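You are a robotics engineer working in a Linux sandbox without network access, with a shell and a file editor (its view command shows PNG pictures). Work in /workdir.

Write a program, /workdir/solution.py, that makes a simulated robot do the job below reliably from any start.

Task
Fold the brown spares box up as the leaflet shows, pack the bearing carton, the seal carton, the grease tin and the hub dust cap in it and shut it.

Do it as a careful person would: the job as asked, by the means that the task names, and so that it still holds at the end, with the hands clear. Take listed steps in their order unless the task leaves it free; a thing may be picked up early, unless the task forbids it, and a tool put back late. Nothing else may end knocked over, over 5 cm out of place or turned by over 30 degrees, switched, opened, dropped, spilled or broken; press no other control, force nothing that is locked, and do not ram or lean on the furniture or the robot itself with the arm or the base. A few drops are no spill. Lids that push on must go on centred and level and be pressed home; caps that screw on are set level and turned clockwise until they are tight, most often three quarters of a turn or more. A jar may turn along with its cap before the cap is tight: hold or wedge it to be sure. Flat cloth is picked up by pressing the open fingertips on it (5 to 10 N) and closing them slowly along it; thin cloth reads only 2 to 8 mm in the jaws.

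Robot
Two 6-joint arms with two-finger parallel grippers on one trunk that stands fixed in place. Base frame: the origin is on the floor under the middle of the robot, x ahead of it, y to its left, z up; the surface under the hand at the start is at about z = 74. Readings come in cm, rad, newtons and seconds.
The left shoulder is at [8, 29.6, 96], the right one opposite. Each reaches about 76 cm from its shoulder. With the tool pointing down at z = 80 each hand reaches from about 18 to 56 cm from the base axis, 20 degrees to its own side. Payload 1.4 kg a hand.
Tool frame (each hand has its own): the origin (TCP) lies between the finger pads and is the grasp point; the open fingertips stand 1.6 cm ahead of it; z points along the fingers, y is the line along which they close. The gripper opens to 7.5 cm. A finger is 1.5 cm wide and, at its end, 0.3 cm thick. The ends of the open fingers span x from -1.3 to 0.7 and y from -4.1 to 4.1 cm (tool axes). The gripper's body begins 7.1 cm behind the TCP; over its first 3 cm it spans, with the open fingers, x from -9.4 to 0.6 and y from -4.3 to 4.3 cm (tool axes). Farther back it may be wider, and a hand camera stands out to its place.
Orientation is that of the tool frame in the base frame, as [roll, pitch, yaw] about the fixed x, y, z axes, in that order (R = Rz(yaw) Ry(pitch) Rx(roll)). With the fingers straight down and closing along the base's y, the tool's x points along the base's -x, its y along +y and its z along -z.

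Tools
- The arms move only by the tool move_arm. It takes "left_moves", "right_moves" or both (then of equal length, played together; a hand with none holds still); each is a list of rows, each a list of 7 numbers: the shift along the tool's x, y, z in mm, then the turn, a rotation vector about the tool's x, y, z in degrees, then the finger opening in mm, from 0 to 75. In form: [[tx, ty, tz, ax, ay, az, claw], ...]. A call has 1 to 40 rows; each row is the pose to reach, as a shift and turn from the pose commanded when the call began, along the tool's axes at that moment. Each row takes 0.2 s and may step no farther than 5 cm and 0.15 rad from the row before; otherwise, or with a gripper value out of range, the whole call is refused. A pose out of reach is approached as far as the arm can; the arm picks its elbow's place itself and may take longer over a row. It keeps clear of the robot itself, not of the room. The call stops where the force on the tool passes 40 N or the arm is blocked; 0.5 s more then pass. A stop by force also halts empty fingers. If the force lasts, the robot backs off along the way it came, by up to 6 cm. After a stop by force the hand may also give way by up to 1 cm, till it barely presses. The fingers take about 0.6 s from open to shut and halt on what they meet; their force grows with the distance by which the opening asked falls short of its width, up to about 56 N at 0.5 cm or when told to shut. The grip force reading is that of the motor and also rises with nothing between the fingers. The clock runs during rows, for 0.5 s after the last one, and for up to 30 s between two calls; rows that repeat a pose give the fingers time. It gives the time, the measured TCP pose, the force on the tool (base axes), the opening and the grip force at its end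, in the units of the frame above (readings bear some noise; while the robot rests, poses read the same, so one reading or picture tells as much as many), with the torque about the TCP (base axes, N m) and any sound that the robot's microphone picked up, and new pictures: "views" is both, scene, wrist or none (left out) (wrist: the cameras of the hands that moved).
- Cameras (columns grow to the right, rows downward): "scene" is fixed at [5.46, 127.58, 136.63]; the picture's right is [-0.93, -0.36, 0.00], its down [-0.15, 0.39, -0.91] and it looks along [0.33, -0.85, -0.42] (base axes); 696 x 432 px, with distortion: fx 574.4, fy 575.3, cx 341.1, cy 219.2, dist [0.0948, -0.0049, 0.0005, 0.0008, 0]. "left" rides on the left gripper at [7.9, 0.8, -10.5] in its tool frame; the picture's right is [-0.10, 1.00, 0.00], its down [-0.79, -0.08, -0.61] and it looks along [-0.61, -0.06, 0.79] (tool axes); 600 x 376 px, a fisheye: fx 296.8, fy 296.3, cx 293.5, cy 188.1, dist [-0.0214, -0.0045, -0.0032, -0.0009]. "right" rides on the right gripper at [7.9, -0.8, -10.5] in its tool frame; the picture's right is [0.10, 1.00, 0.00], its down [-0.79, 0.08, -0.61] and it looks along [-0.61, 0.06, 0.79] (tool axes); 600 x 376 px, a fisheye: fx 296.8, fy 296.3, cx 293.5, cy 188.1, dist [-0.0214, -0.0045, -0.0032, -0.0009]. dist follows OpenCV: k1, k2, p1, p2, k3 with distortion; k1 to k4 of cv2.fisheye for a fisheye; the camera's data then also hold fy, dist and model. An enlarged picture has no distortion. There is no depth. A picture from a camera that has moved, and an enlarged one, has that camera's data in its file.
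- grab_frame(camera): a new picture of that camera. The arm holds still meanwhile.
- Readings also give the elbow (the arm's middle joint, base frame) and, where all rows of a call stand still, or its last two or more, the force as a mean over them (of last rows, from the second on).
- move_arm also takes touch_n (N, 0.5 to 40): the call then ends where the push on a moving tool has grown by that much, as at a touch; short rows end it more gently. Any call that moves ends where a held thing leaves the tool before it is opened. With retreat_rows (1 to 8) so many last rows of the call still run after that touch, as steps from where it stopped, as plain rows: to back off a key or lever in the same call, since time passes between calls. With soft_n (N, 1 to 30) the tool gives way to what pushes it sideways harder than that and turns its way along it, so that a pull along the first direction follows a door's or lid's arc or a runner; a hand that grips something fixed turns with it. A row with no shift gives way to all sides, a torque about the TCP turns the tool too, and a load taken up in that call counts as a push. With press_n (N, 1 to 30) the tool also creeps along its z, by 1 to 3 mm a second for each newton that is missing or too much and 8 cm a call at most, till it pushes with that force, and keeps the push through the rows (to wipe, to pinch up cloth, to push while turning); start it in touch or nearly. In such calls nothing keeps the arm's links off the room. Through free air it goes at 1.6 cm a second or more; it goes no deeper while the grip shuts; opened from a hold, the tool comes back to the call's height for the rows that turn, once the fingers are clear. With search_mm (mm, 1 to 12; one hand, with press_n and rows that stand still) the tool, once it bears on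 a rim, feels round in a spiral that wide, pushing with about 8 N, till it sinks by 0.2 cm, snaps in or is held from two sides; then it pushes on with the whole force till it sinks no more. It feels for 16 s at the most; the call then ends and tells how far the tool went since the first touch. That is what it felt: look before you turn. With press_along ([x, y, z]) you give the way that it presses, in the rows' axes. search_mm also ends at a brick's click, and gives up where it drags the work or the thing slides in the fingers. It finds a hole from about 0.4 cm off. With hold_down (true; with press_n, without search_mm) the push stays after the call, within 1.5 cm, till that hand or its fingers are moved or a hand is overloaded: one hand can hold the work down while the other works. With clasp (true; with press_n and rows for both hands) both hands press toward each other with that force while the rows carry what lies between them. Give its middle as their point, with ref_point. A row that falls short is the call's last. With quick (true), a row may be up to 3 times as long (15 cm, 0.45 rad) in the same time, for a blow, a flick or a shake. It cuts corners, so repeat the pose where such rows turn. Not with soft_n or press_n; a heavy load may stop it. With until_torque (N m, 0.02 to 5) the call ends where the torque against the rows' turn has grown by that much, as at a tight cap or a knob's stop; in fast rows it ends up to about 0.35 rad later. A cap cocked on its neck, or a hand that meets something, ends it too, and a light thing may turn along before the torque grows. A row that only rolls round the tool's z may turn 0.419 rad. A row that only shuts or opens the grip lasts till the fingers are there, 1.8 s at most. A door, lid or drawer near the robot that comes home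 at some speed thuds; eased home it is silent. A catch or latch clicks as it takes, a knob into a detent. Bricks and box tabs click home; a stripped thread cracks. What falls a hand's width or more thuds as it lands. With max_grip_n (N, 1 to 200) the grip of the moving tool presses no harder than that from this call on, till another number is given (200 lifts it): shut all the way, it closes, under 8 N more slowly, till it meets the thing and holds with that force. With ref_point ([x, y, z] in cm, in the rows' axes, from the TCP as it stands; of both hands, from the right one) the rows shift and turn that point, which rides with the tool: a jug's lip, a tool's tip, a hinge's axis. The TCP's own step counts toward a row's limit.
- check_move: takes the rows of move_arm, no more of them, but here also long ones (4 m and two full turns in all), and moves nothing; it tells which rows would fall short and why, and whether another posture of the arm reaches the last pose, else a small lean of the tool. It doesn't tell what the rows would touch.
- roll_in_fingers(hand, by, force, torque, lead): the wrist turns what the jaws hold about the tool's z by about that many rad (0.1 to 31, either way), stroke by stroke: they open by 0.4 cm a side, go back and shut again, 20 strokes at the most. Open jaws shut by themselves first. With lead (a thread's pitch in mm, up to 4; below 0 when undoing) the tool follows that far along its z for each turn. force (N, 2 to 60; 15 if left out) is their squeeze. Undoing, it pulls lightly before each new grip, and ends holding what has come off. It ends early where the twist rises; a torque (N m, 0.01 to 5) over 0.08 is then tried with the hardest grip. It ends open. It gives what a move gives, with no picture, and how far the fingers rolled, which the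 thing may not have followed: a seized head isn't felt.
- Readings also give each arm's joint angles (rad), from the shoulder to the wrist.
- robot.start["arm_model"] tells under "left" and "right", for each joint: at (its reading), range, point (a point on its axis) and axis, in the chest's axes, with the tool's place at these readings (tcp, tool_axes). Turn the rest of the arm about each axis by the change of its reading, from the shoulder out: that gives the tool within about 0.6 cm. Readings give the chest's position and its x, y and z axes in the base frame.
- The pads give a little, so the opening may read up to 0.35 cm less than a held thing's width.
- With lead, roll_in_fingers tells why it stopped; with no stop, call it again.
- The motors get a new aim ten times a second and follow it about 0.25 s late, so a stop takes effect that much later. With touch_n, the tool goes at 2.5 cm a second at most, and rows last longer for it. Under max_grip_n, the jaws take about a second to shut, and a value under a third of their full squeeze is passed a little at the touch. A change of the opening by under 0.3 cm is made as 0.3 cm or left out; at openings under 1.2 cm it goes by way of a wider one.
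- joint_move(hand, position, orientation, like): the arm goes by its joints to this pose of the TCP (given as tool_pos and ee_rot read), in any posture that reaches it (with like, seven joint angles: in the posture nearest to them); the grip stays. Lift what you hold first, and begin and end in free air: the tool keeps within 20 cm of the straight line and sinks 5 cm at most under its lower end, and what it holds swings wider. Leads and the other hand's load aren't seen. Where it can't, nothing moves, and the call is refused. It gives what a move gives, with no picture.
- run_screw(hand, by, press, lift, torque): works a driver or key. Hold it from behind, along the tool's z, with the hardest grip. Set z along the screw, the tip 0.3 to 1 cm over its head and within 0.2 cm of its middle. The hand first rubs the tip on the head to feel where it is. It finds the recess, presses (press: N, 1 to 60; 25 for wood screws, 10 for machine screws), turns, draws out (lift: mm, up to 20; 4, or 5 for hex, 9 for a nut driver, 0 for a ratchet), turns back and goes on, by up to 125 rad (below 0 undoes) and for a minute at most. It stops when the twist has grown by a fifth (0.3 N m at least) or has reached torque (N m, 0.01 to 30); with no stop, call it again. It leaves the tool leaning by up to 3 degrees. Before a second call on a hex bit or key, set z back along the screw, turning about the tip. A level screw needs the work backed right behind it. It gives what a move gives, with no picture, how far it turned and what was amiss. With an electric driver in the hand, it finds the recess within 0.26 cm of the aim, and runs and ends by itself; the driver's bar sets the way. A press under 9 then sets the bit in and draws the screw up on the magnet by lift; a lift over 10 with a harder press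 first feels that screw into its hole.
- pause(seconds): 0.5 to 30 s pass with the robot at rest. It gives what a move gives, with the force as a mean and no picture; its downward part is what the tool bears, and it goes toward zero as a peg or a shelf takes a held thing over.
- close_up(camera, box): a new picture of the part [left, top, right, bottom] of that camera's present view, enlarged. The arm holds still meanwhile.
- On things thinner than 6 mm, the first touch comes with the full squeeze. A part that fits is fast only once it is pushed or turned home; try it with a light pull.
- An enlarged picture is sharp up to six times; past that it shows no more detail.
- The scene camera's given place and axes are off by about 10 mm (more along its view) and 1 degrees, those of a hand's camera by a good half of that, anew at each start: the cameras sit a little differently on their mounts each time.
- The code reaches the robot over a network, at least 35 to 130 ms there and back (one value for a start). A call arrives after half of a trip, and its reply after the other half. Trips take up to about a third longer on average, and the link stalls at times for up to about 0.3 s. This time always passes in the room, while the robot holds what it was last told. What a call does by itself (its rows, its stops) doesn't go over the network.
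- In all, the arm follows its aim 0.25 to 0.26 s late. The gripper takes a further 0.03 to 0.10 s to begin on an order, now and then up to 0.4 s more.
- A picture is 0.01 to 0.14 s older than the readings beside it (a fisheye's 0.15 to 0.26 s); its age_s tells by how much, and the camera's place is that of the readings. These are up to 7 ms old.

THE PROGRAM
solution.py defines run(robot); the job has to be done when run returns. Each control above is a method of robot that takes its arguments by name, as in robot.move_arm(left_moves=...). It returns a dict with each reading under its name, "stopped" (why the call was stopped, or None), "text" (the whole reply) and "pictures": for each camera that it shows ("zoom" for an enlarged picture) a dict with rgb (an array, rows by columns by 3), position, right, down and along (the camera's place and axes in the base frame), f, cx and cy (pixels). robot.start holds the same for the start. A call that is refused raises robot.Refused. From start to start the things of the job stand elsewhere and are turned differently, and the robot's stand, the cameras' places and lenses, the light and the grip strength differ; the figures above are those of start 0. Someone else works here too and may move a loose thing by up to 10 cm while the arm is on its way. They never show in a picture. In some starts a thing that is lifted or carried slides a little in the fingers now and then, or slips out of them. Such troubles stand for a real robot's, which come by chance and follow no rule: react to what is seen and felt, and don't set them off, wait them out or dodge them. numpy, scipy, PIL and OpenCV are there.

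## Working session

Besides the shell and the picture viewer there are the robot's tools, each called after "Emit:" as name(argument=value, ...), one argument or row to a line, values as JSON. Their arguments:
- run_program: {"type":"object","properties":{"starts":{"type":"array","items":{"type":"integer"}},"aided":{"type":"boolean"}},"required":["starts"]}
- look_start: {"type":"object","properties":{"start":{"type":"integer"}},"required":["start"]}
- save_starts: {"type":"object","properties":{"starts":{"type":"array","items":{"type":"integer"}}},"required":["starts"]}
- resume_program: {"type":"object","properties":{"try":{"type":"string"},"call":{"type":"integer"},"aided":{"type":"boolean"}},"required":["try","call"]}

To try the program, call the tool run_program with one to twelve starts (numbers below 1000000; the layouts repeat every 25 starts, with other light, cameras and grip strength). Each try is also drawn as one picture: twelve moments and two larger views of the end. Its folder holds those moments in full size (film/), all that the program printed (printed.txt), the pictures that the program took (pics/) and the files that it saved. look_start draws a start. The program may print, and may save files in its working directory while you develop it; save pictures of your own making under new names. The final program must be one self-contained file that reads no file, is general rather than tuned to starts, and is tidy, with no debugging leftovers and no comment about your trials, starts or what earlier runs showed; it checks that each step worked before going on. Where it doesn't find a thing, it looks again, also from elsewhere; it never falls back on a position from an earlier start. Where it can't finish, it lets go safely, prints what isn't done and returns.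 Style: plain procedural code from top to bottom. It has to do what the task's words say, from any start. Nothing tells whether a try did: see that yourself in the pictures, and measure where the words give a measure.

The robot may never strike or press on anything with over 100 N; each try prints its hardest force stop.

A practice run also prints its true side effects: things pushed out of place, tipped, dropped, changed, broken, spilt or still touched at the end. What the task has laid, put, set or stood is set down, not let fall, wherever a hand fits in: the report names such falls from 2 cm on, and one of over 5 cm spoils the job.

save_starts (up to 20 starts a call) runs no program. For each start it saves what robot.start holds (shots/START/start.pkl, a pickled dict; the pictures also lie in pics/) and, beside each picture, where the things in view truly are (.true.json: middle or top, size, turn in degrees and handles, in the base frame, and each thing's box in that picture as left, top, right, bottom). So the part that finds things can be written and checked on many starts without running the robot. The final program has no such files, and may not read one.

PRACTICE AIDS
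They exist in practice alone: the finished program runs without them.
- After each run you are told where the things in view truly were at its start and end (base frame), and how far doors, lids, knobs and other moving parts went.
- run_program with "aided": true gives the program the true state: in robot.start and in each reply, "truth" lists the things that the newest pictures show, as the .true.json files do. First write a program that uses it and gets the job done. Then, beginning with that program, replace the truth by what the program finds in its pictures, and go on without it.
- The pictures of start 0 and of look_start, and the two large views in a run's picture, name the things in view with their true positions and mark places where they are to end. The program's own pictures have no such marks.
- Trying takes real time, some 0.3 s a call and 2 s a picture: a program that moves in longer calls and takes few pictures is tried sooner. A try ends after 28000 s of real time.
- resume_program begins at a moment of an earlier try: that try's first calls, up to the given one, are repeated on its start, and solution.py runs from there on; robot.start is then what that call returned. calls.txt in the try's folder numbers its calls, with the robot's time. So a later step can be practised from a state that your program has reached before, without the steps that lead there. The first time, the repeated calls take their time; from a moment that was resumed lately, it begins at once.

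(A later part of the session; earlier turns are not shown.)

Emit:
run_program(
  starts=[10006,10031,10010,10020,10000,10002,10003,10005,10007,10008,10009,10011],
)

```text
start 10006: the program ran to its end; ended at 1419 s after 564 calls; force stops 0; side effects: none; picture: runs/090_start10006/film.png
truly, at the start (base frame, cm): brown spares box middle [47.0, -9.5, 74.1], turned 6.0 degrees; bearing carton middle [27.1, 23.2, 75.0], turned 175.0 degrees; brown spares box inside top [47.0, -9.3, 74.3], turned 6.0 degrees; seal carton middle [71.0, 26.6, 74.9], turned -118.0 degrees; grease tin middle [44.8, -43.1, 75.1], turned -4.0 degrees; hub dust cap middle [30.3, -32.7, 75.1], turned -163.0 degrees; brown spares box left front ear middle [37.0, -22.3, 74.1], turned to -0.0 degrees (shut 90.0, open 0.0); brown spares box left back ear middle [34.6, 1.1, 74.1], turned to 0.0 degrees (shut 90.0, open 0.0); brown spares box left side middle [35.8, -10.6, 74.1], turned to 0.0 degrees (shut 90.0, open 0.0); brown spares box front wall middle [48.2, -21.3, 74.1], turned to -0.0 degrees (shut 90.0, open 0.0); brown spares box wall top middle [48.5, -24.2, 74.1], turned to -0.0 degrees (shut 90.0, open 0.0); brown spares box left lid wing middle [34.5, 12.8, 74.1], turned to 0.0 degrees (shut 90.0, open 0.0); brown spares box inner wall middle [48.8, -27.2, 74.1], turned to -0.0 degrees (shut 90.0, open 0.0); brown spares box back wall middle [45.9, 2.3, 74.1], turned to -0.0 degrees (shut 90.0, open 0.0); brown spares box lid middle [44.7, 13.5, 74.1], turned to 0.0 degrees (shut 90.0, open 0.0); brown spares box right front ear middle [59.5, -20.1, 74.1], turned to -0.0 degrees (shut 90.0, open 0.0)
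truly, at the end (base frame, cm): brown spares box middle [39.1, -2.6, 74.1], turned -24.0 degrees; brown spares box wall top middle [35.5, -10.6, 79.5], turned to 88.9 degrees (shut 90.0, open 0.0); brown spares box front wall middle [35.3, -10.9, 76.8], turned to 89.5 degrees (shut 90.0, open 0.0); brown spares box inner wall middle [35.6, -10.3, 76.8], turned to 90.6 degrees (shut 90.0, open 0.0); brown spares box lid flap middle [35.8, -9.9, 77.2], turned to 87.0 degrees (shut 90.0, open 0.0); brown spares box left back ear middle [37.5, 7.9, 76.8], turned to 89.6 degrees (shut 90.0, open 0.0); brown spares box back wall middle [42.9, 5.9, 76.8], turned to 87.6 degrees (shut 90.0, open 0.0); brown spares box left lid wing middle [31.8, 1.1, 77.4], turned to 90.7 degrees (shut 90.0, open 0.0); brown spares box lid middle [39.4, -1.9, 79.4], turned to 92.4 degrees (shut 90.0, open 0.0); brown spares box left side middle [31.2, 1.0, 76.8], turned to 89.3 degrees (shut 90.0, open 0.0); brown spares box right lid wing middle [46.7, -5.6, 77.4], turned to 92.5 degrees (shut 90.0, open 0.0); brown spares box right side middle [47.0, -6.1, 76.8], turned to 89.5 degrees (shut 90.0, open 0.0)
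truly, parts that move: brown spares box left front ear turns from 90 (shut) to 0 (open) degrees: -0 at the start, -34.5 to 151.7 on the way, 89.6 at the end; brown spares box left back ear turns from 90 (shut) to 0 (open) degrees: 0 at the start, -34.9 to 162.2 on the way, 89.6 at the end; brown spares box left side turns from 90 (shut) to 0 (open) degrees: 0 at the start, 0 to 149.9 on the way, 89.3 at the end; brown spares box front wall turns from 90 (shut) to 0 (open) degrees: -0 at the start, -0.4 to 90.6 on the way, 89.5 at the end; brown spares box wall top turns from 90 (shut) to 0 (open) degrees: -0 at the start, -2.1 to 90.7 on the way, 88.9 at the end; brown spares box left lid wing turns from 90 (shut) to 0 (open) degrees: 0 at the start, 0 to 154.1 on the way, 90.7 at the end; brown spares box inner wall turns from 90 (shut) to 0 (open) degrees: -0 at the start, -0 to 128.4 on the way, 90.6 at the end; brown spares box back wall turns from 90 (shut) to 0 (open) degrees: -0 at the start, -0.9 to 90.5 on the way, 87.6 at the end
Trying the bearing carton again: the bearing carton slipped out of the fingers.
The box is folded, packed and shut.

start 10031: the program ran to its end; ended at 1423 s after 565 calls; force stops 0; side effects: none; picture: runs/090_start10031/film.png
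truly, at the start (base frame, cm): brown spares box middle [47.0, -9.5, 74.1], turned 6.0 degrees; bearing carton middle [27.1, 23.2, 75.0], turned 175.0 degrees; brown spares box inside top [47.0, -9.3, 74.3], turned 6.0 degrees; seal carton middle [71.0, 26.6, 74.9], turned -118.0 degrees; grease tin middle [44.8, -43.1, 75.1], turned -4.0 degrees; hub dust cap middle [30.3, -32.7, 75.1], turned -163.0 degrees; brown spares box left front ear middle [37.0, -22.3, 74.1], turned to -0.0 degrees (shut 90.0, open 0.0); brown spares box left back ear middle [34.6, 1.1, 74.1], turned to 0.0 degrees (shut 90.0, open 0.0); brown spares box left side middle [35.8, -10.6, 74.1], turned to 0.0 degrees (shut 90.0, open 0.0); brown spares box left lid wing middle [34.5, 12.8, 74.1], turned to 0.0 degrees (shut 90.0, open 0.0); brown spares box front wall middle [48.2, -21.3, 74.1], turned to -0.0 degrees (shut 90.0, open 0.0); brown spares box wall top middle [48.5, -24.2, 74.1], turned to -0.0 degrees (shut 90.0, open 0.0); brown spares box inner wall middle [48.8, -27.2, 74.1], turned to -0.0 degrees (shut 90.0, open 0.0); brown spares box back wall middle [45.9, 2.3, 74.1], turned to -0.0 degrees (shut 90.0, open 0.0); brown spares box lid middle [44.7, 13.5, 74.1], turned to 0.0 degrees (shut 90.0, open 0.0); brown spares box lid flap middle [43.7, 24.3, 74.1], turned to 0.0 degrees (shut 90.0, open 0.0)
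truly, at the end (base frame, cm): brown spares box middle [38.6, -2.6, 74.1], turned -24.0 degrees; brown spares box inside top [38.7, -2.5, 74.3], turned -24.0 degrees; brown spares box wall top middle [35.0, -10.7, 79.5], turned to 89.3 degrees (shut 90.0, open 0.0); brown spares box front wall middle [34.9, -11.0, 76.8], turned to 89.5 degrees (shut 90.0, open 0.0); brown spares box inner wall middle [35.1, -10.4, 76.8], turned to 90.6 degrees (shut 90.0, open 0.0); brown spares box lid flap middle [35.3, -10.0, 77.0], turned to 86.0 degrees (shut 90.0, open 0.0); brown spares box left back ear middle [37.0, 7.8, 76.8], turned to 89.5 degrees (shut 90.0, open 0.0); brown spares box back wall middle [42.4, 5.8, 76.8], turned to 87.7 degrees (shut 90.0, open 0.0); brown spares box lid middle [38.9, -2.0, 79.3], turned to 93.0 degrees (shut 90.0, open 0.0); brown spares box left lid wing middle [31.3, 1.0, 77.3], turned to 91.6 degrees (shut 90.0, open 0.0); brown spares box left side middle [30.7, 0.9, 76.8], turned to 89.4 degrees (shut 90.0, open 0.0); brown spares box right side middle [46.5, -6.2, 76.8], turned to 90.1 degrees (shut 90.0, open 0.0); brown spares box right lid wing middle [46.2, -5.6, 77.3], turned to 92.2 degrees (shut 90.0, open 0.0)
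truly, parts that move: brown spares box left front ear turns from 90 (shut) to 0 (open) degrees: -0 at the start, -31.7 to 152 on the way, 89.6 at the end; brown spares box left back ear turns from 90 (shut) to 0 (open) degrees: 0 at the start, -32.1 to 161.1 on the way, 89.5 at the end; brown spares box left side turns from 90 (shut) to 0 (open) degrees: 0 at the start, 0 to 149.3 on the way, 89.4 at the end; brown spares box left lid wing turns from 90 (shut) to 0 (open) degrees: 0 at the start, 0 to 156 on the way, 91.6 at the end; brown spares box front wall turns from 90 (shut) to 0 (open) degrees: -0 at the start, -0.3 to 90.5 on the way, 89.5 at the end; brown spares box wall top turns from 90 (shut) to 0 (open) degrees: -0 at the start, -2.2 to 90.6 on the way, 89.3 at the end; brown spares box inner wall turns from 90 (shut) to 0 (open) degrees: -0 at the start, -0 to 127.6 on the way, 90.6 at the end; brown spares box back wall turns from 90 (shut) to 0 (open) degrees: -0 at the start, -1 to 90.5 on the way, 87.7 at the end
Trying the seal carton again: the seal carton slipped out of the fingers.
The box is folded, packed and shut.

start 10010: the program ran to its end; ended at 1379 s after 555 calls; force stops 0; side effects: none; picture: runs/090_start10010/film.png
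truly, at the start (base frame, cm): brown spares box middle [42.0, 8.5, 74.1], turned 19.0 degrees; bearing carton middle [31.8, 48.5, 75.0], turned 52.0 degrees; brown spares box inside top [41.9, 8.7, 74.3], turned 19.0 degrees; seal carton middle [52.9, 36.5, 74.9], turned 179.0 degrees; grease tin middle [66.2, -22.8, 75.1], turned 162.0 degrees; hub dust cap middle [46.9, -35.7, 75.1], turned -52.0 degrees; brown spares box back wall middle [38.2, 19.7, 74.1], turned to -0.0 degrees (shut 90.0, open 0.0); brown spares box lid middle [34.6, 30.4, 74.1], turned to 0.0 degrees (shut 90.0, open 0.0); brown spares box left lid wing middle [24.7, 27.5, 74.1], turned to 0.0 degrees (shut 90.0, open 0.0); brown spares box left back ear middle [27.5, 16.0, 74.1], turned to 0.0 degrees (shut 90.0, open 0.0); brown spares box right lid wing middle [44.2, 34.1, 74.1], turned to 0.0 degrees (shut 90.0, open 0.0); brown spares box right back ear middle [48.9, 23.3, 74.1], turned to 0.0 degrees (shut 90.0, open 0.0); brown spares box lid flap middle [31.1, 40.7, 74.1], turned to 0.0 degrees (shut 90.0, open 0.0); brown spares box left side middle [31.3, 4.9, 74.1], turned to 0.0 degrees (shut 90.0, open 0.0); brown spares box right side middle [52.7, 12.2, 74.1], turned to 0.0 degrees (shut 90.0, open 0.0); brown spares box front wall middle [45.8, -2.7, 74.1], turned to -0.0 degrees (shut 90.0, open 0.0)
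truly, at the end (base frame, cm): brown spares box middle [40.2, -1.4, 74.1], turned -24.0 degrees; seal carton middle [37.8, 3.8, 75.2], turned 156.0 degrees; brown spares box wall top middle [36.7, -9.5, 79.5], turned to 88.3 degrees (shut 90.0, open 0.0); brown spares box front wall middle [36.5, -9.8, 76.8], turned to 89.5 degrees (shut 90.0, open 0.0); brown spares box inner wall middle [36.8, -9.2, 76.9], turned to 91.4 degrees (shut 90.0, open 0.0); brown spares box lid flap middle [37.0, -8.7, 77.3], turned to 86.9 degrees (shut 90.0, open 0.0); brown spares box left back ear middle [38.5, 9.0, 76.8], turned to 89.6 degrees (shut 90.0, open 0.0); brown spares box back wall middle [44.0, 7.1, 76.8], turned to 87.6 degrees (shut 90.0, open 0.0); brown spares box left lid wing middle [32.9, 2.3, 77.4], turned to 89.8 degrees (shut 90.0, open 0.0); brown spares box left side middle [32.3, 2.1, 76.8], turned to 89.3 degrees (shut 90.0, open 0.0); brown spares box lid middle [40.5, -0.7, 79.5], turned to 92.3 degrees (shut 90.0, open 0.0); brown spares box right lid wing middle [47.8, -4.3, 77.4], turned to 92.2 degrees (shut 90.0, open 0.0); brown spares box right side middle [48.2, -4.9, 76.8], turned to 89.9 degrees (shut 90.0, open 0.0)
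truly, parts that move: brown spares box back wall turns from 90 (shut) to 0 (open) degrees: -0 at the start, -0.8 to 90.5 on the way, 87.6 at the end; brown spares box lid turns from 90 (shut) to 0 (open) degrees: 0 at the start, -1.3 to 92.3 on the way, 92.3 at the end; brown spares box left lid wing turns from 90 (shut) to 0 (open) degrees: 0 at the start, 0 to 153 on the way, 89.8 at the end; brown spares box left back ear turns from 90 (shut) to 0 (open) degrees: 0 at the start, -36.8 to 161.9 on the way, 89.6 at the end; brown spares box right lid wing turns from 90 (shut) to 0 (open) degrees: 0 at the start, 0 to 157.4 on the way, 92.2 at the end; brown spares box right back ear turns from 90 (shut) to 0 (open) degrees: 0 at the start, -42.5 to 160.1 on the way, 89.5 at the end; brown spares box lid flap turns from 90 (shut) to 0 (open) degrees: 0 at the start, -16.8 to 106 on the way, 86.9 at the end; brown spares box left side turns from 90 (shut) to 0 (open) degrees: 0 at the start, 0 to 150.3 on the way, 89.3 at the end
The box is folded, packed and shut.

start 10020: the program ran to its end; ended at 1368 s after 544 calls; force stops 0; side effects: none; picture: runs/090_start10020/film.png
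truly, at the start (base frame, cm): brown spares box middle [50.2, 10.2, 74.1], turned -169.0 degrees; bearing carton middle [26.2, 35.9, 75.0], turned -70.0 degrees; brown spares box inside top [50.2, 10.0, 74.3], turned -169.0 degrees; seal carton middle [55.9, 52.3, 74.9], turned -156.0 degrees; grease tin middle [24.4, -17.2, 75.1], turned 16.0 degrees; hub dust cap middle [46.5, -36.7, 75.1], turned -132.0 degrees; brown spares box right back ear middle [41.3, -3.5, 74.1], turned to 0.0 degrees (shut 90.0, open 0.0); brown spares box right side middle [39.0, 8.0, 74.1], turned to 0.0 degrees (shut 90.0, open 0.0); brown spares box right lid wing middle [44.5, -14.8, 74.1], turned to 0.0 degrees (shut 90.0, open 0.0); brown spares box right front ear middle [36.8, 19.6, 74.1], turned to -0.0 degrees (shut 90.0, open 0.0); brown spares box back wall middle [52.4, -1.4, 74.1], turned to -0.0 degrees (shut 90.0, open 0.0); brown spares box front wall middle [47.9, 21.8, 74.1], turned to -0.0 degrees (shut 90.0, open 0.0); brown spares box wall top middle [47.4, 24.7, 74.1], turned to -0.0 degrees (shut 90.0, open 0.0); brown spares box inner wall middle [46.8, 27.6, 74.1], turned to -0.0 degrees (shut 90.0, open 0.0); brown spares box lid middle [54.5, -12.5, 74.1], turned to 0.0 degrees (shut 90.0, open 0.0); brown spares box lid flap middle [56.6, -23.2, 74.1], turned to 0.0 degrees (shut 90.0, open 0.0)
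truly, at the end (base frame, cm): brown spares box middle [39.8, 2.4, 74.1], turned -157.0 degrees; brown spares box inside top [39.8, 2.2, 74.3], turned -157.0 degrees; seal carton middle [34.6, 4.4, 75.2], turned 112.0 degrees; brown spares box wall top middle [36.4, 10.6, 79.5], turned to 88.4 degrees (shut 90.0, open 0.0); brown spares box front wall middle [36.2, 10.9, 76.8], turned to 89.5 degrees (shut 90.0, open 0.0); brown spares box left front ear middle [41.7, 12.8, 76.8], turned to 89.6 degrees (shut 90.0, open 0.0); brown spares box inner wall middle [36.5, 10.2, 76.9], turned to 91.1 degrees (shut 90.0, open 0.0); brown spares box lid flap middle [36.7, 9.8, 77.2], turned to 87.2 degrees (shut 90.0, open 0.0); brown spares box right back ear middle [37.9, -8.0, 76.8], turned to 89.7 degrees (shut 90.0, open 0.0); brown spares box back wall middle [43.4, -6.1, 76.8], turned to 87.8 degrees (shut 90.0, open 0.0); brown spares box lid middle [40.0, 1.8, 79.4], turned to 92.2 degrees (shut 90.0, open 0.0); brown spares box left lid wing middle [47.4, 5.2, 77.4], turned to 92.3 degrees (shut 90.0, open 0.0); brown spares box left side middle [47.8, 5.8, 76.8], turned to 89.3 degrees (shut 90.0, open 0.0); brown spares box right lid wing middle [32.4, -1.1, 77.4], turned to 91.0 degrees (shut 90.0, open 0.0); brown spares box right side middle [31.8, -0.9, 76.8], turned to 89.3 degrees (shut 90.0, open 0.0)
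truly, parts that move: brown spares box right back ear turns from 90 (shut) to 0 (open) degrees: 0 at the start, -37.6 to 160.7 on the way, 89.7 at the end; brown spares box right side turns from 90 (shut) to 0 (open) degrees: 0 at the start, 0 to 150.4 on the way, 89.3 at the end; brown spares box right lid wing turns from 90 (shut) to 0 (open) degrees: 0 at the start, 0 to 154.8 on the way, 91 at the end; brown spares box right front ear turns from 90 (shut) to 0 (open) degrees: -0 at the start, -37.1 to 152.3 on the way, 89.6 at the end; brown spares box back wall turns from 90 (shut) to 0 (open) degrees: -0 at the start, -1.1 to 90.5 on the way, 87.8 at the end; brown spares box front wall turns from 90 (shut) to 0 (open) degrees: -0 at the start, -0.3 to 90.6 on the way, 89.5 at the end; brown spares box wall top turns from 90 (shut) to 0 (open) degrees: -0 at the start, -2.3 to 90.5 on the way, 88.4 at the end; brown spares box inner wall turns from 90 (shut) to 0 (open) degrees: -0 at the start, -0 to 130.7 on the way, 91.1 at the end
The box is folded, packed and shut.

start 10000: the program ran to its end; ended at 1346 s after 525 calls; force stops 0; side effects: none; picture: runs/090_start10000/film.png
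truly, at the start (base frame, cm): brown spares box middle [43.2, 15.9, 74.1], turned 174.0 degrees; bearing carton middle [41.0, 52.7, 75.0], turned -101.0 degrees; brown spares box inside top [43.1, 15.7, 74.3], turned 174.0 degrees; seal carton middle [52.1, 57.4, 74.9], turned -134.0 degrees; grease tin middle [68.9, -26.5, 75.1], turned -9.0 degrees; hub dust cap middle [63.1, -16.3, 75.1], turned 166.0 degrees; brown spares box right lid wing middle [30.6, -6.5, 74.1], turned to 0.0 degrees (shut 90.0, open 0.0); brown spares box right front ear middle [33.1, 28.7, 74.1], turned to -0.0 degrees (shut 90.0, open 0.0); brown spares box wall top middle [44.6, 30.6, 74.1], turned to -0.0 degrees (shut 90.0, open 0.0); brown spares box inner wall middle [44.9, 33.6, 74.1], turned to -0.0 degrees (shut 90.0, open 0.0); brown spares box front wall middle [44.3, 27.7, 74.1], turned to -0.0 degrees (shut 90.0, open 0.0); brown spares box right back ear middle [30.8, 5.3, 74.1], turned to 0.0 degrees (shut 90.0, open 0.0); brown spares box lid middle [40.9, -7.1, 74.1], turned to 0.0 degrees (shut 90.0, open 0.0); brown spares box back wall middle [42.0, 4.1, 74.1], turned to -0.0 degrees (shut 90.0, open 0.0); brown spares box right side middle [31.9, 17.0, 74.1], turned to 0.0 degrees (shut 90.0, open 0.0); brown spares box left front ear middle [55.6, 26.5, 74.1], turned to -0.0 degrees (shut 90.0, open 0.0)
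truly, at the end (base frame, cm): brown spares box middle [40.2, 2.4, 74.1], turned -156.0 degrees; bearing carton middle [41.1, 7.3, 75.3], turned 113.0 degrees; brown spares box inside top [40.2, 2.2, 74.3], turned -156.0 degrees; seal carton middle [35.0, 4.6, 75.2], turned 113.0 degrees; brown spares box wall top middle [36.6, 10.5, 79.5], turned to 86.4 degrees (shut 90.0, open 0.0); brown spares box front wall middle [36.5, 10.8, 76.8], turned to 89.5 degrees (shut 90.0, open 0.0); brown spares box left front ear middle [41.9, 12.8, 76.8], turned to 89.6 degrees (shut 90.0, open 0.0); brown spares box inner wall middle [36.8, 10.2, 76.9], turned to 93.0 degrees (shut 90.0, open 0.0); brown spares box lid flap middle [37.0, 9.7, 77.3], turned to 87.3 degrees (shut 90.0, open 0.0); brown spares box right back ear middle [38.4, -8.0, 76.8], turned to 89.6 degrees (shut 90.0, open 0.0); brown spares box back wall middle [43.9, -6.1, 76.8], turned to 87.6 degrees (shut 90.0, open 0.0); brown spares box lid middle [40.5, 1.7, 79.5], turned to 92.3 degrees (shut 90.0, open 0.0); brown spares box right lid wing middle [32.8, -1.2, 77.4], turned to 90.7 degrees (shut 90.0, open 0.0); brown spares box left lid wing middle [47.8, 5.3, 77.4], turned to 92.1 degrees (shut 90.0, open 0.0); brown spares box left side middle [48.1, 5.8, 76.8], turned to 89.5 degrees (shut 90.0, open 0.0); brown spares box right side middle [32.2, -1.1, 76.8], turned to 89.3 degrees (shut 90.0, open 0.0)
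truly, parts that move: brown spares box right lid wing turns from 90 (shut) to 0 (open) degrees: 0 at the start, 0 to 154.2 on the way, 90.7 at the end; brown spares box right front ear turns from 90 (shut) to 0 (open) degrees: -0 at the start, -29.4 to 151.6 on the way, 89.6 at the end; brown spares box wall top turns from 90 (shut) to 0 (open) degrees: -0 at the start, -2.4 to 88.9 on the way, 86.4 at the end; brown spares box inner wall turns from 90 (shut) to 0 (open) degrees: -0 at the start, -0 to 130.4 on the way, 93 at the end; brown spares box front wall turns from 90 (shut) to 0 (open) degrees: -0 at the start, -0.4 to 90.6 on the way, 89.5 at the end; brown spares box right back ear turns from 90 (shut) to 0 (open) degrees: 0 at the start, -29.8 to 160.9 on the way, 89.6 at the end; brown spares box lid turns from 90 (shut) to 0 (open) degrees: 0 at the start, -0.2 to 92.3 on the way, 92.3 at the end; brown spares box back wall turns from 90 (shut) to 0 (open) degrees: -0 at the start, -1.3 to 90.6 on the way, 87.6 at the end
The box is folded, packed and shut.

start 10002: the program ran to its end; ended at 1347 s after 535 calls; force stops 0; side effects: none; picture: runs/090_start10002/film.png
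truly, at the start (base frame, cm): brown spares box middle [50.1, 14.8, 74.1], turned 164.0 degrees; bearing carton middle [67.0, 43.6, 75.0], turned 107.0 degrees; brown spares box inside top [50.1, 14.6, 74.3], turned 164.0 degrees; seal carton middle [29.4, 16.1, 74.9], turned 5.0 degrees; grease tin middle [62.4, -21.3, 75.1], turned -30.0 degrees; hub dust cap middle [25.6, -19.5, 75.1], turned 105.0 degrees; brown spares box right lid wing middle [33.7, -4.9, 74.1], turned to 0.0 degrees (shut 90.0, open 0.0); brown spares box right side middle [39.3, 17.9, 74.1], turned to 0.0 degrees (shut 90.0, open 0.0); brown spares box right back ear middle [36.0, 6.6, 74.1], turned to 0.0 degrees (shut 90.0, open 0.0); brown spares box right front ear middle [42.6, 29.2, 74.1], turned to -0.0 degrees (shut 90.0, open 0.0); brown spares box lid middle [43.7, -7.4, 74.1], turned to 0.0 degrees (shut 90.0, open 0.0); brown spares box lid flap middle [40.7, -17.8, 74.1], turned to 0.0 degrees (shut 90.0, open 0.0); brown spares box back wall middle [46.8, 3.4, 74.1], turned to -0.0 degrees (shut 90.0, open 0.0); brown spares box front wall middle [53.4, 26.1, 74.1], turned to -0.0 degrees (shut 90.0, open 0.0); brown spares box wall top middle [54.3, 29.0, 74.1], turned to -0.0 degrees (shut 90.0, open 0.0); brown spares box inner wall middle [55.1, 31.8, 74.1], turned to -0.0 degrees (shut 90.0, open 0.0)
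truly, at the end (base frame, cm): brown spares box middle [38.2, 1.9, 74.1], turned -158.0 degrees; bearing carton middle [39.5, 6.6, 75.3], turned 22.0 degrees; brown spares box wall top middle [34.8, 10.1, 79.5], turned to 88.5 degrees (shut 90.0, open 0.0); brown spares box front wall middle [34.7, 10.4, 76.8], turned to 89.5 degrees (shut 90.0, open 0.0); brown spares box left front ear middle [40.1, 12.2, 76.8], turned to 89.6 degrees (shut 90.0, open 0.0); brown spares box inner wall middle [35.0, 9.7, 76.9], turned to 90.9 degrees (shut 90.0, open 0.0); brown spares box lid flap middle [35.1, 9.3, 77.2], turned to 87.2 degrees (shut 90.0, open 0.0); brown spares box right front ear middle [29.5, 7.9, 76.8], turned to 89.6 degrees (shut 90.0, open 0.0); brown spares box right back ear middle [36.2, -8.5, 76.8], turned to 89.5 degrees (shut 90.0, open 0.0); brown spares box back wall middle [41.7, -6.7, 76.8], turned to 87.6 degrees (shut 90.0, open 0.0); brown spares box lid middle [38.4, 1.2, 79.4], turned to 92.4 degrees (shut 90.0, open 0.0); brown spares box right lid wing middle [30.8, -1.6, 77.4], turned to 91.0 degrees (shut 90.0, open 0.0); brown spares box left lid wing middle [45.8, 4.6, 77.4], turned to 92.2 degrees (shut 90.0, open 0.0); brown spares box left side middle [46.2, 5.2, 76.8], turned to 89.3 degrees (shut 90.0, open 0.0); brown spares box right side middle [30.1, -1.4, 76.8], turned to 89.3 degrees (shut 90.0, open 0.0)
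truly, parts that move: brown spares box right lid wing turns from 90 (shut) to 0 (open) degrees: 0 at the start, 0 to 154.5 on the way, 91 at the end; brown spares box right side turns from 90 (shut) to 0 (open) degrees: 0 at the start, 0 to 150.8 on the way, 89.3 at the end; brown spares box right back ear turns from 90 (shut) to 0 (open) degrees: 0 at the start, -38.6 to 161.7 on the way, 89.5 at the end; brown spares box right front ear turns from 90 (shut) to 0 (open) degrees: -0 at the start, -38.2 to 152.4 on the way, 89.6 at the end; brown spares box lid turns from 90 (shut) to 0 (open) degrees: 0 at the start, -0.2 to 92.4 on the way, 92.4 at the end; brown spares box lid flap turns from 90 (shut) to 0 (open) degrees: 0 at the start, -13.6 to 111.7 on the way, 87.2 at the end; brown spares box back wall turns from 90 (shut) to 0 (open) degrees: -0 at the start, -1.2 to 90.6 on the way, 87.6 at the end; brown spares box front wall turns from 90 (shut) to 0 (open) degrees: -0 at the start, -0.3 to 90.6 on the way, 89.5 at the end
The box is folded, packed and shut.

start 10003: the program ran to its end; ended at 1343 s after 537 calls; force stops 0; side effects: none; picture: runs/090_start10003/film.png
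truly, at the start (base frame, cm): brown spares box middle [46.4, 9.8, 74.1], turned -175.0 degrees; bearing carton middle [48.3, 45.6, 75.0], turned 30.0 degrees; brown spares box inside top [46.4, 9.6, 74.3], turned -175.0 degrees; seal carton middle [29.9, 34.1, 74.9], turned -111.0 degrees; grease tin middle [45.8, -39.7, 75.1], turned 26.0 degrees; hub dust cap middle [33.5, -33.1, 75.1], turned -132.0 degrees; brown spares box right back ear middle [36.2, -3.0, 74.1], turned to 0.0 degrees (shut 90.0, open 0.0); brown spares box right front ear middle [34.0, 20.4, 74.1], turned to -0.0 degrees (shut 90.0, open 0.0); brown spares box right lid wing middle [38.4, -14.6, 74.1], turned to 0.0 degrees (shut 90.0, open 0.0); brown spares box front wall middle [45.2, 21.5, 74.1], turned to -0.0 degrees (shut 90.0, open 0.0); brown spares box wall top middle [45.0, 24.5, 74.1], turned to -0.0 degrees (shut 90.0, open 0.0); brown spares box inner wall middle [44.7, 27.5, 74.1], turned to -0.0 degrees (shut 90.0, open 0.0); brown spares box right side middle [35.1, 8.7, 74.1], turned to 0.0 degrees (shut 90.0, open 0.0); brown spares box back wall middle [47.5, -2.0, 74.1], turned to -0.0 degrees (shut 90.0, open 0.0); brown spares box lid middle [48.6, -13.2, 74.1], turned to 0.0 degrees (shut 90.0, open 0.0); brown spares box left front ear middle [56.5, 22.5, 74.1], turned to -0.0 degrees (shut 90.0, open 0.0)
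truly, at the end (base frame, cm): brown spares box middle [37.9, 2.8, 74.1], turned -156.0 degrees; bearing carton middle [38.8, 7.6, 75.3], turned -65.0 degrees; brown spares box inside top [37.9, 2.6, 74.3], turned -156.0 degrees; brown spares box wall top middle [34.2, 10.9, 79.5], turned to 89.2 degrees (shut 90.0, open 0.0); brown spares box left front ear middle [39.5, 13.2, 76.8], turned to 89.6 degrees (shut 90.0, open 0.0); brown spares box front wall middle [34.1, 11.2, 76.8], turned to 89.5 degrees (shut 90.0, open 0.0); brown spares box inner wall middle [34.4, 10.5, 76.8], turned to 90.4 degrees (shut 90.0, open 0.0); brown spares box lid flap middle [34.6, 10.1, 77.2], turned to 87.0 degrees (shut 90.0, open 0.0); brown spares box right back ear middle [36.2, -7.6, 76.8], turned to 89.5 degrees (shut 90.0, open 0.0); brown spares box back wall middle [41.7, -5.7, 76.8], turned to 87.6 degrees (shut 90.0, open 0.0); brown spares box lid middle [38.2, 2.1, 79.4], turned to 92.4 degrees (shut 90.0, open 0.0); brown spares box right lid wing middle [30.6, -0.9, 77.4], turned to 90.8 degrees (shut 90.0, open 0.0); brown spares box right side middle [29.9, -0.8, 76.8], turned to 89.3 degrees (shut 90.0, open 0.0); brown spares box left lid wing middle [45.4, 5.8, 77.4], turned to 92.0 degrees (shut 90.0, open 0.0); brown spares box left side middle [45.8, 6.3, 76.8], turned to 89.8 degrees (shut 90.0, open 0.0)
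truly, parts that move: brown spares box right back ear turns from 90 (shut) to 0 (open) degrees: 0 at the start, -34 to 161.4 on the way, 89.5 at the end; brown spares box right front ear turns from 90 (shut) to 0 (open) degrees: -0 at the start, -33.6 to 152 on the way, 89.6 at the end; brown spares box right lid wing turns from 90 (shut) to 0 (open) degrees: 0 at the start, 0 to 156.7 on the way, 90.8 at the end; brown spares box front wall turns from 90 (shut) to 0 (open) degrees: -0 at the start, -0.4 to 90.6 on the way, 89.5 at the end; brown spares box wall top turns from 90 (shut) to 0 (open) degrees: -0 at the start, -2 to 90.7 on the way, 89.2 at the end; brown spares box inner wall turns from 90 (shut) to 0 (open) degrees: -0 at the start, -0 to 127.4 on the way, 90.4 at the end; brown spares box right side turns from 90 (shut) to 0 (open) degrees: 0 at the start, 0 to 149.7 on the way, 89.3 at the end; brown spares box back wall turns from 90 (shut) to 0 (open) degrees: -0 at the start, -1.5 to 90.5 on the way, 87.6 at the end
The box is folded, packed and shut.

start 10005: the program ran to its end; ended at 1351 s after 545 calls; force stops 0; side effects: none; picture: runs/090_start10005/film.png
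truly, at the start (base frame, cm): brown spares box middle [47.7, -0.9, 74.1], turned -167.0 degrees; bearing carton middle [29.1, 4.2, 75.0], turned 89.0 degrees; brown spares box inside top [47.7, -1.0, 74.3], turned -167.0 degrees; seal carton middle [60.6, 22.5, 74.9], turned 152.0 degrees; grease tin middle [49.1, -44.3, 75.1], turned -166.0 degrees; hub dust cap middle [30.9, -34.9, 75.1], turned 75.0 degrees; brown spares box right front ear middle [34.1, 8.0, 74.1], turned to -0.0 degrees (shut 90.0, open 0.0); brown spares box right back ear middle [39.3, -14.9, 74.1], turned to 0.0 degrees (shut 90.0, open 0.0); brown spares box right lid wing middle [43.0, -26.1, 74.1], turned to 0.0 degrees (shut 90.0, open 0.0); brown spares box wall top middle [44.4, 13.6, 74.1], turned to -0.0 degrees (shut 90.0, open 0.0); brown spares box front wall middle [45.1, 10.6, 74.1], turned to -0.0 degrees (shut 90.0, open 0.0); brown spares box inner wall middle [43.7, 16.4, 74.1], turned to -0.0 degrees (shut 90.0, open 0.0); brown spares box right side middle [36.7, -3.4, 74.1], turned to -0.0 degrees (shut 90.0, open 0.0); brown spares box lid middle [52.9, -23.4, 74.1], turned to 0.0 degrees (shut 90.0, open 0.0); brown spares box back wall middle [50.4, -12.4, 74.1], turned to -0.0 degrees (shut 90.0, open 0.0); brown spares box left front ear middle [56.1, 13.1, 74.1], turned to -0.0 degrees (shut 90.0, open 0.0)
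truly, at the end (base frame, cm): brown spares box middle [39.6, 2.8, 74.1], turned -156.0 degrees; brown spares box inside top [39.7, 2.7, 74.3], turned -156.0 degrees; seal carton middle [34.6, 5.0, 75.2], turned 113.0 degrees; brown spares box wall top middle [36.1, 10.9, 79.5], turned to 87.3 degrees (shut 90.0, open 0.0); brown spares box front wall middle [36.0, 11.2, 76.8], turned to 89.5 degrees (shut 90.0, open 0.0); brown spares box left front ear middle [41.3, 13.2, 76.8], turned to 89.6 degrees (shut 90.0, open 0.0); brown spares box inner wall middle [36.2, 10.6, 76.9], turned to 92.0 degrees (shut 90.0, open 0.0); brown spares box lid flap middle [36.4, 10.2, 77.3], turned to 87.3 degrees (shut 90.0, open 0.0); brown spares box right back ear middle [37.9, -7.6, 76.8], turned to 89.8 degrees (shut 90.0, open 0.0); brown spares box back wall middle [43.4, -5.7, 76.8], turned to 87.6 degrees (shut 90.0, open 0.0); brown spares box lid middle [39.9, 2.2, 79.5], turned to 92.3 degrees (shut 90.0, open 0.0); brown spares box left lid wing middle [47.2, 5.7, 77.4], turned to 92.2 degrees (shut 90.0, open 0.0); brown spares box left side middle [47.6, 6.3, 76.8], turned to 90.3 degrees (shut 90.0, open 0.0); brown spares box right lid wing middle [32.3, -0.8, 77.4], turned to 90.9 degrees (shut 90.0, open 0.0); brown spares box right side middle [31.7, -0.7, 76.8], turned to 90.0 degrees (shut 90.0, open 0.0)
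truly, parts that move: brown spares box right front ear turns from 90 (shut) to 0 (open) degrees: -0 at the start, -30.8 to 152.5 on the way, 89.6 at the end; brown spares box right back ear turns from 90 (shut) to 0 (open) degrees: 0 at the start, -31.3 to 161.3 on the way, 89.8 at the end; brown spares box right lid wing turns from 90 (shut) to 0 (open) degrees: 0 at the start, 0 to 154.2 on the way, 90.9 at the end; brown spares box wall top turns from 90 (shut) to 0 (open) degrees: -0 at the start, -2.3 to 89.4 on the way, 87.3 at the end; brown spares box front wall turns from 90 (shut) to 0 (open) degrees: -0 at the start, -0.4 to 90.6 on the way, 89.5 at the end; brown spares box inner wall turns from 90 (shut) to 0 (open) degrees: -0 at the start, -0 to 131.7 on the way, 92 at the end; brown spares box right side turns from 90 (shut) to 0 (open) degrees: -0 at the start, -0.1 to 149 on the way, 90 at the end; brown spares box lid turns from 90 (shut) to 0 (open) degrees: 0 at the start, -0.1 to 92.3 on the way, 92.3 at the end
The box is folded, packed and shut.

start 10007: the program ran to its end; ended at 1337 s after 526 calls; force stops 0; side effects: none; picture: runs/090_start10007/film.png
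truly, at the start (base frame, cm): brown spares box middle [51.9, 11.9, 74.1], turned 174.0 degrees; bearing carton middle [36.9, 47.5, 75.0], turned -178.0 degrees; brown spares box inside top [51.9, 11.8, 74.3], turned 174.0 degrees; seal carton middle [65.8, 36.4, 74.9], turned 129.0 degrees; grease tin middle [37.4, -26.6, 75.1], turned -14.0 degrees; hub dust cap middle [26.2, 1.2, 75.1], turned -16.0 degrees; brown spares box right front ear middle [41.8, 24.7, 74.1], turned to -0.0 degrees (shut 90.0, open 0.0); brown spares box right back ear middle [39.5, 1.4, 74.1], turned to 0.0 degrees (shut 90.0, open 0.0); brown spares box right lid wing middle [39.3, -10.4, 74.1], turned to 0.0 degrees (shut 90.0, open 0.0); brown spares box right side middle [40.7, 13.1, 74.1], turned to 0.0 degrees (shut 90.0, open 0.0); brown spares box wall top middle [53.4, 26.7, 74.1], turned to -0.0 degrees (shut 90.0, open 0.0); brown spares box inner wall middle [53.7, 29.6, 74.1], turned to -0.0 degrees (shut 90.0, open 0.0); brown spares box front wall middle [53.1, 23.7, 74.1], turned to -0.0 degrees (shut 90.0, open 0.0); brown spares box lid middle [49.6, -11.1, 74.1], turned to 0.0 degrees (shut 90.0, open 0.0); brown spares box back wall middle [50.7, 0.2, 74.1], turned to -0.0 degrees (shut 90.0, open 0.0); brown spares box lid flap middle [48.5, -21.9, 74.1], turned to 0.0 degrees (shut 90.0, open 0.0)
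truly, at the end (base frame, cm): brown spares box middle [39.8, 2.8, 74.1], turned -156.0 degrees; seal carton middle [34.5, 4.8, 75.2], turned 24.0 degrees; brown spares box wall top middle [36.2, 10.9, 79.5], turned to 87.5 degrees (shut 90.0, open 0.0); brown spares box left front ear middle [41.5, 13.2, 76.8], turned to 89.6 degrees (shut 90.0, open 0.0); brown spares box front wall middle [36.1, 11.2, 76.8], turned to 89.5 degrees (shut 90.0, open 0.0); brown spares box inner wall middle [36.4, 10.5, 76.9], turned to 91.8 degrees (shut 90.0, open 0.0); brown spares box lid flap middle [36.6, 10.1, 77.3], turned to 87.3 degrees (shut 90.0, open 0.0); brown spares box right back ear middle [38.2, -7.6, 76.8], turned to 89.8 degrees (shut 90.0, open 0.0); brown spares box back wall middle [43.6, -5.7, 76.8], turned to 87.6 degrees (shut 90.0, open 0.0); brown spares box lid middle [40.1, 2.2, 79.5], turned to 92.3 degrees (shut 90.0, open 0.0); brown spares box left lid wing middle [47.4, 5.8, 77.4], turned to 92.5 degrees (shut 90.0, open 0.0); brown spares box left side middle [47.7, 6.3, 76.8], turned to 90.0 degrees (shut 90.0, open 0.0); brown spares box right lid wing middle [32.5, -0.8, 77.4], turned to 91.0 degrees (shut 90.0, open 0.0); brown spares box right side middle [31.9, -0.7, 76.8], turned to 89.3 degrees (shut 90.0, open 0.0)
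truly, parts that move: brown spares box right front ear turns from 90 (shut) to 0 (open) degrees: -0 at the start, -32.4 to 151.9 on the way, 89.6 at the end; brown spares box right back ear turns from 90 (shut) to 0 (open) degrees: 0 at the start, -32.8 to 162.2 on the way, 89.8 at the end; brown spares box right lid wing turns from 90 (shut) to 0 (open) degrees: 0 at the start, 0 to 154.3 on the way, 91 at the end; brown spares box right side turns from 90 (shut) to 0 (open) degrees: 0 at the start, 0 to 149.3 on the way, 89.3 at the end; brown spares box wall top turns from 90 (shut) to 0 (open) degrees: -0 at the start, -2.3 to 90 on the way, 87.5 at the end; brown spares box inner wall turns from 90 (shut) to 0 (open) degrees: -0 at the start, -0 to 128.4 on the way, 91.8 at the end; brown spares box front wall turns from 90 (shut) to 0 (open) degrees: -0 at the start, -0.4 to 90.6 on the way, 89.5 at the end; brown spares box lid turns from 90 (shut) to 0 (open) degrees: 0 at the start, -0.3 to 92.3 on the way, 92.3 at the end
The box is folded, packed and shut.

start 10008: the program ran to its end; ended at 1329 s after 517 calls; force stops 0; side effects: none; picture: runs/090_start10008/film.png
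truly, at the start (base frame, cm): brown spares box middle [44.7, 4.9, 74.1], turned 176.0 degrees; bearing carton middle [57.9, 33.7, 75.0], turned -130.0 degrees; brown spares box inside top [44.7, 4.8, 74.3], turned 176.0 degrees; seal carton middle [35.3, 32.0, 74.9], turned -110.0 degrees; grease tin middle [41.4, -41.4, 75.1], turned 3.0 degrees; hub dust cap middle [50.4, -45.9, 75.1], turned -155.0 degrees; brown spares box right front ear middle [34.3, 17.5, 74.1], turned to -0.0 degrees (shut 90.0, open 0.0); brown spares box right lid wing middle [32.7, -17.7, 74.1], turned to 0.0 degrees (shut 90.0, open 0.0); brown spares box right side middle [33.4, 5.8, 74.1], turned to 0.0 degrees (shut 90.0, open 0.0); brown spares box right back ear middle [32.5, -6.0, 74.1], turned to 0.0 degrees (shut 90.0, open 0.0); brown spares box lid middle [43.0, -18.1, 74.1], turned to 0.0 degrees (shut 90.0, open 0.0); brown spares box front wall middle [45.6, 16.7, 74.1], turned to -0.0 degrees (shut 90.0, open 0.0); brown spares box wall top middle [45.8, 19.7, 74.1], turned to -0.0 degrees (shut 90.0, open 0.0); brown spares box back wall middle [43.8, -6.9, 74.1], turned to -0.0 degrees (shut 90.0, open 0.0); brown spares box inner wall middle [46.0, 22.6, 74.1], turned to -0.0 degrees (shut 90.0, open 0.0); brown spares box lid flap middle [42.2, -28.9, 74.1], turned to 0.0 degrees (shut 90.0, open 0.0)
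truly, at the end (base frame, cm): brown spares box middle [38.1, 2.9, 74.1], turned -156.0 degrees; bearing carton middle [39.0, 8.1, 75.3], turned -157.0 degrees; brown spares box inside top [38.2, 2.7, 74.3], turned -156.0 degrees; brown spares box wall top middle [34.5, 10.9, 79.5], turned to 89.0 degrees (shut 90.0, open 0.0); brown spares box left front ear middle [39.7, 13.3, 76.8], turned to 89.6 degrees (shut 90.0, open 0.0); brown spares box front wall middle [34.3, 11.2, 76.8], turned to 89.5 degrees (shut 90.0, open 0.0); brown spares box inner wall middle [34.6, 10.6, 76.8], turned to 90.2 degrees (shut 90.0, open 0.0); brown spares box lid flap middle [34.8, 10.2, 77.0], turned to 86.9 degrees (shut 90.0, open 0.0); brown spares box right back ear middle [36.6, -7.6, 76.8], turned to 89.5 degrees (shut 90.0, open 0.0); brown spares box back wall middle [42.0, -5.6, 76.8], turned to 87.9 degrees (shut 90.0, open 0.0); brown spares box lid middle [38.4, 2.2, 79.3], turned to 92.9 degrees (shut 90.0, open 0.0); brown spares box left side middle [46.0, 6.4, 76.8], turned to 89.7 degrees (shut 90.0, open 0.0); brown spares box left lid wing middle [45.7, 5.9, 77.3], turned to 92.2 degrees (shut 90.0, open 0.0); brown spares box right lid wing middle [30.9, -0.9, 77.2], turned to 91.0 degrees (shut 90.0, open 0.0); brown spares box right side middle [30.2, -0.7, 76.8], turned to 89.4 degrees (shut 90.0, open 0.0)
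truly, parts that move: brown spares box right front ear turns from 90 (shut) to 0 (open) degrees: -0 at the start, -37.8 to 152.2 on the way, 89.6 at the end; brown spares box right lid wing turns from 90 (shut) to 0 (open) degrees: 0 at the start, 0 to 155.2 on the way, 91 at the end; brown spares box right side turns from 90 (shut) to 0 (open) degrees: 0 at the start, 0 to 150.7 on the way, 89.4 at the end; brown spares box right back ear turns from 90 (shut) to 0 (open) degrees: 0 at the start, -38.2 to 161.6 on the way, 89.5 at the end; brown spares box lid turns from 90 (shut) to 0 (open) degrees: 0 at the start, -0.3 to 92.9 on the way, 92.9 at the end; brown spares box front wall turns from 90 (shut) to 0 (open) degrees: -0 at the start, -0.3 to 90.6 on the way, 89.5 at the end; brown spares box wall top turns from 90 (shut) to 0 (open) degrees: -0 at the start, -2.3 to 91.1 on the way, 89 at the end; brown spares box back wall turns from 90 (shut) to 0 (open) degrees: -0 at the start, -1.1 to 90.6 on the way, 87.9 at the end
The box is folded, packed and shut.

start 10009: the program ran to its end; ended at 1390 s after 554 calls; force stops 0; side effects: none; picture: runs/090_start10009/film.png
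truly, at the start (base frame, cm): brown spares box middle [51.1, 8.4, 74.1], turned 164.0 degrees; bearing carton middle [47.6, 41.2, 75.0], turned -164.0 degrees; brown spares box inside top [51.0, 8.2, 74.3], turned 164.0 degrees; seal carton middle [60.7, 32.2, 74.9], turned -169.0 degrees; grease tin middle [49.8, -37.4, 75.1], turned 71.0 degrees; hub dust cap middle [41.0, -33.6, 75.1], turned -92.0 degrees; brown spares box right lid wing middle [34.9, -11.5, 74.1], turned to 0.0 degrees (shut 90.0, open 0.0); brown spares box right back ear middle [37.0, 0.1, 74.1], turned to 0.0 degrees (shut 90.0, open 0.0); brown spares box lid middle [44.9, -13.9, 74.1], turned to 0.0 degrees (shut 90.0, open 0.0); brown spares box lid flap middle [41.9, -24.3, 74.1], turned to 0.0 degrees (shut 90.0, open 0.0); brown spares box back wall middle [47.9, -3.0, 74.1], turned to -0.0 degrees (shut 90.0, open 0.0); brown spares box right side middle [40.2, 11.4, 74.1], turned to 0.0 degrees (shut 90.0, open 0.0); brown spares box right front ear middle [43.3, 22.7, 74.1], turned to -0.0 degrees (shut 90.0, open 0.0); brown spares box left lid wing middle [54.7, -17.0, 74.1], turned to 0.0 degrees (shut 90.0, open 0.0); brown spares box left back ear middle [58.8, -6.0, 74.1], turned to 0.0 degrees (shut 90.0, open 0.0)
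truly, at the end (base frame, cm): brown spares box middle [38.6, 1.2, 74.1], turned -157.0 degrees; brown spares box inside top [38.7, 1.0, 74.3], turned -157.0 degrees; seal carton middle [33.2, 3.3, 75.2], turned 113.0 degrees; brown spares box wall top middle [35.2, 9.3, 79.5], turned to 88.3 degrees (shut 90.0, open 0.0); brown spares box front wall middle [35.0, 9.6, 76.8], turned to 89.5 degrees (shut 90.0, open 0.0); brown spares box left front ear middle [40.4, 11.5, 76.8], turned to 89.6 degrees (shut 90.0, open 0.0); brown spares box inner wall middle [35.3, 9.0, 76.9], turned to 91.1 degrees (shut 90.0, open 0.0); brown spares box lid flap middle [35.5, 8.6, 77.3], turned to 87.3 degrees (shut 90.0, open 0.0); brown spares box right back ear middle [36.7, -9.2, 76.8], turned to 89.6 degrees (shut 90.0, open 0.0); brown spares box back wall middle [42.2, -7.4, 76.8], turned to 87.6 degrees (shut 90.0, open 0.0); brown spares box right lid wing middle [31.3, -2.3, 77.4], turned to 93.3 degrees (shut 90.0, open 0.0); brown spares box right side middle [30.6, -2.2, 76.8], turned to 89.3 degrees (shut 90.0, open 0.0); brown spares box lid middle [38.9, 0.5, 79.5], turned to 92.2 degrees (shut 90.0, open 0.0); brown spares box left lid wing middle [46.2, 4.0, 77.4], turned to 91.7 degrees (shut 90.0, open 0.0); brown spares box left side middle [46.6, 4.5, 76.8], turned to 90.1 degrees (shut 90.0, open 0.0)
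truly, parts that move: brown spares box right lid wing turns from 90 (shut) to 0 (open) degrees: 0 at the start, 0 to 159.5 on the way, 93.3 at the end; brown spares box right back ear turns from 90 (shut) to 0 (open) degrees: 0 at the start, -38.9 to 161.3 on the way, 89.6 at the end; brown spares box lid turns from 90 (shut) to 0 (open) degrees: 0 at the start, -0.3 to 92.2 on the way, 92.2 at the end; brown spares box lid flap turns from 90 (shut) to 0 (open) degrees: 0 at the start, -15.2 to 111.1 on the way, 87.3 at the end; brown spares box back wall turns from 90 (shut) to 0 (open) degrees: -0 at the start, -1.3 to 90.5 on the way, 87.6 at the end; brown spares box right side turns from 90 (shut) to 0 (open) degrees: 0 at the start, 0 to 150.9 on the way, 89.3 at the end; brown spares box right front ear turns from 90 (shut) to 0 (open) degrees: -0 at the start, -38.5 to 152.3 on the way, 89.6 at the end; brown spares box left lid wing turns from 90 (shut) to 0 (open) degrees: 0 at the start, 0 to 156 on the way, 91.7 at the end
Trying the grease tin again: the grease tin slipped out of the fingers.
The box is folded, packed and shut.

start 10011: the program ran to its end; ended at 1341 s after 540 calls; force stops 0; side effects: none; picture: runs/090_start10011/film.png
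truly, at the start (base frame, cm): brown spares box middle [48.0, 4.3, 74.1], turned -168.0 degrees; bearing carton middle [43.8, 33.6, 75.0], turned -70.0 degrees; brown spares box inside top [48.0, 4.1, 74.3], turned -168.0 degrees; seal carton middle [42.5, 44.7, 74.9], turned -166.0 degrees; grease tin middle [65.4, -38.0, 75.1], turned 100.0 degrees; hub dust cap middle [33.2, -22.9, 75.1], turned 152.0 degrees; brown spares box right back ear middle [39.3, -9.5, 74.1], turned to 0.0 degrees (shut 90.0, open 0.0); brown spares box right side middle [36.9, 2.0, 74.1], turned to 0.0 degrees (shut 90.0, open 0.0); brown spares box right front ear middle [34.6, 13.5, 74.1], turned to -0.0 degrees (shut 90.0, open 0.0); brown spares box right lid wing middle [42.6, -20.8, 74.1], turned to 0.0 degrees (shut 90.0, open 0.0); brown spares box back wall middle [50.4, -7.3, 74.1], turned to -0.0 degrees (shut 90.0, open 0.0); brown spares box wall top middle [45.0, 18.8, 74.1], turned to -0.0 degrees (shut 90.0, open 0.0); brown spares box front wall middle [45.6, 15.9, 74.1], turned to -0.0 degrees (shut 90.0, open 0.0); brown spares box inner wall middle [44.4, 21.7, 74.1], turned to -0.0 degrees (shut 90.0, open 0.0); brown spares box lid middle [52.6, -18.4, 74.1], turned to 0.0 degrees (shut 90.0, open 0.0); brown spares box left front ear middle [56.7, 18.0, 74.1], turned to -0.0 degrees (shut 90.0, open 0.0)
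truly, at the end (base frame, cm): brown spares box middle [40.1, 2.6, 74.1], turned -157.0 degrees; brown spares box inside top [40.2, 2.4, 74.3], turned -157.0 degrees; brown spares box wall top middle [36.7, 10.7, 79.5], turned to 89.1 degrees (shut 90.0, open 0.0); brown spares box front wall middle [36.5, 11.0, 76.8], turned to 89.5 degrees (shut 90.0, open 0.0); brown spares box left front ear middle [42.0, 12.9, 76.8], turned to 89.6 degrees (shut 90.0, open 0.0); brown spares box inner wall middle [36.8, 10.4, 76.8], turned to 90.3 degrees (shut 90.0, open 0.0); brown spares box lid flap middle [37.0, 10.0, 77.3], turned to 87.2 degrees (shut 90.0, open 0.0); brown spares box right back ear middle [38.2, -7.8, 76.8], turned to 89.9 degrees (shut 90.0, open 0.0); brown spares box back wall middle [43.7, -6.0, 76.8], turned to 87.7 degrees (shut 90.0, open 0.0); brown spares box lid middle [40.4, 1.9, 79.5], turned to 92.3 degrees (shut 90.0, open 0.0); brown spares box right lid wing middle [32.8, -0.9, 77.4], turned to 93.8 degrees (shut 90.0, open 0.0); brown spares box right side middle [32.1, -0.8, 76.8], turned to 89.3 degrees (shut 90.0, open 0.0); brown spares box left lid wing middle [47.7, 5.4, 77.4], turned to 91.8 degrees (shut 90.0, open 0.0); brown spares box left side middle [48.1, 5.9, 76.8], turned to 89.5 degrees (shut 90.0, open 0.0)
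truly, parts that move: brown spares box right back ear turns from 90 (shut) to 0 (open) degrees: 0 at the start, -36.2 to 161.6 on the way, 89.9 at the end; brown spares box right side turns from 90 (shut) to 0 (open) degrees: 0 at the start, 0 to 150.2 on the way, 89.3 at the end; brown spares box right front ear turns from 90 (shut) to 0 (open) degrees: -0 at the start, -35.7 to 152.1 on the way, 89.6 at the end; brown spares box right lid wing turns from 90 (shut) to 0 (open) degrees: 0 at the start, 0 to 159.9 on the way, 93.8 at the end; brown spares box back wall turns from 90 (shut) to 0 (open) degrees: -0 at the start, -1 to 90.6 on the way, 87.7 at the end; brown spares box wall top turns from 90 (shut) to 0 (open) degrees: -0 at the start, -2.2 to 90.4 on the way, 89.1 at the end; brown spares box front wall turns from 90 (shut) to 0 (open) degrees: -0 at the start, -0.4 to 90.6 on the way, 89.5 at the end; brown spares box inner wall turns from 90 (shut) to 0 (open) degrees: -0 at the start, -0 to 131.8 on the way, 90.3 at the end
The box is folded, packed and shut.
```

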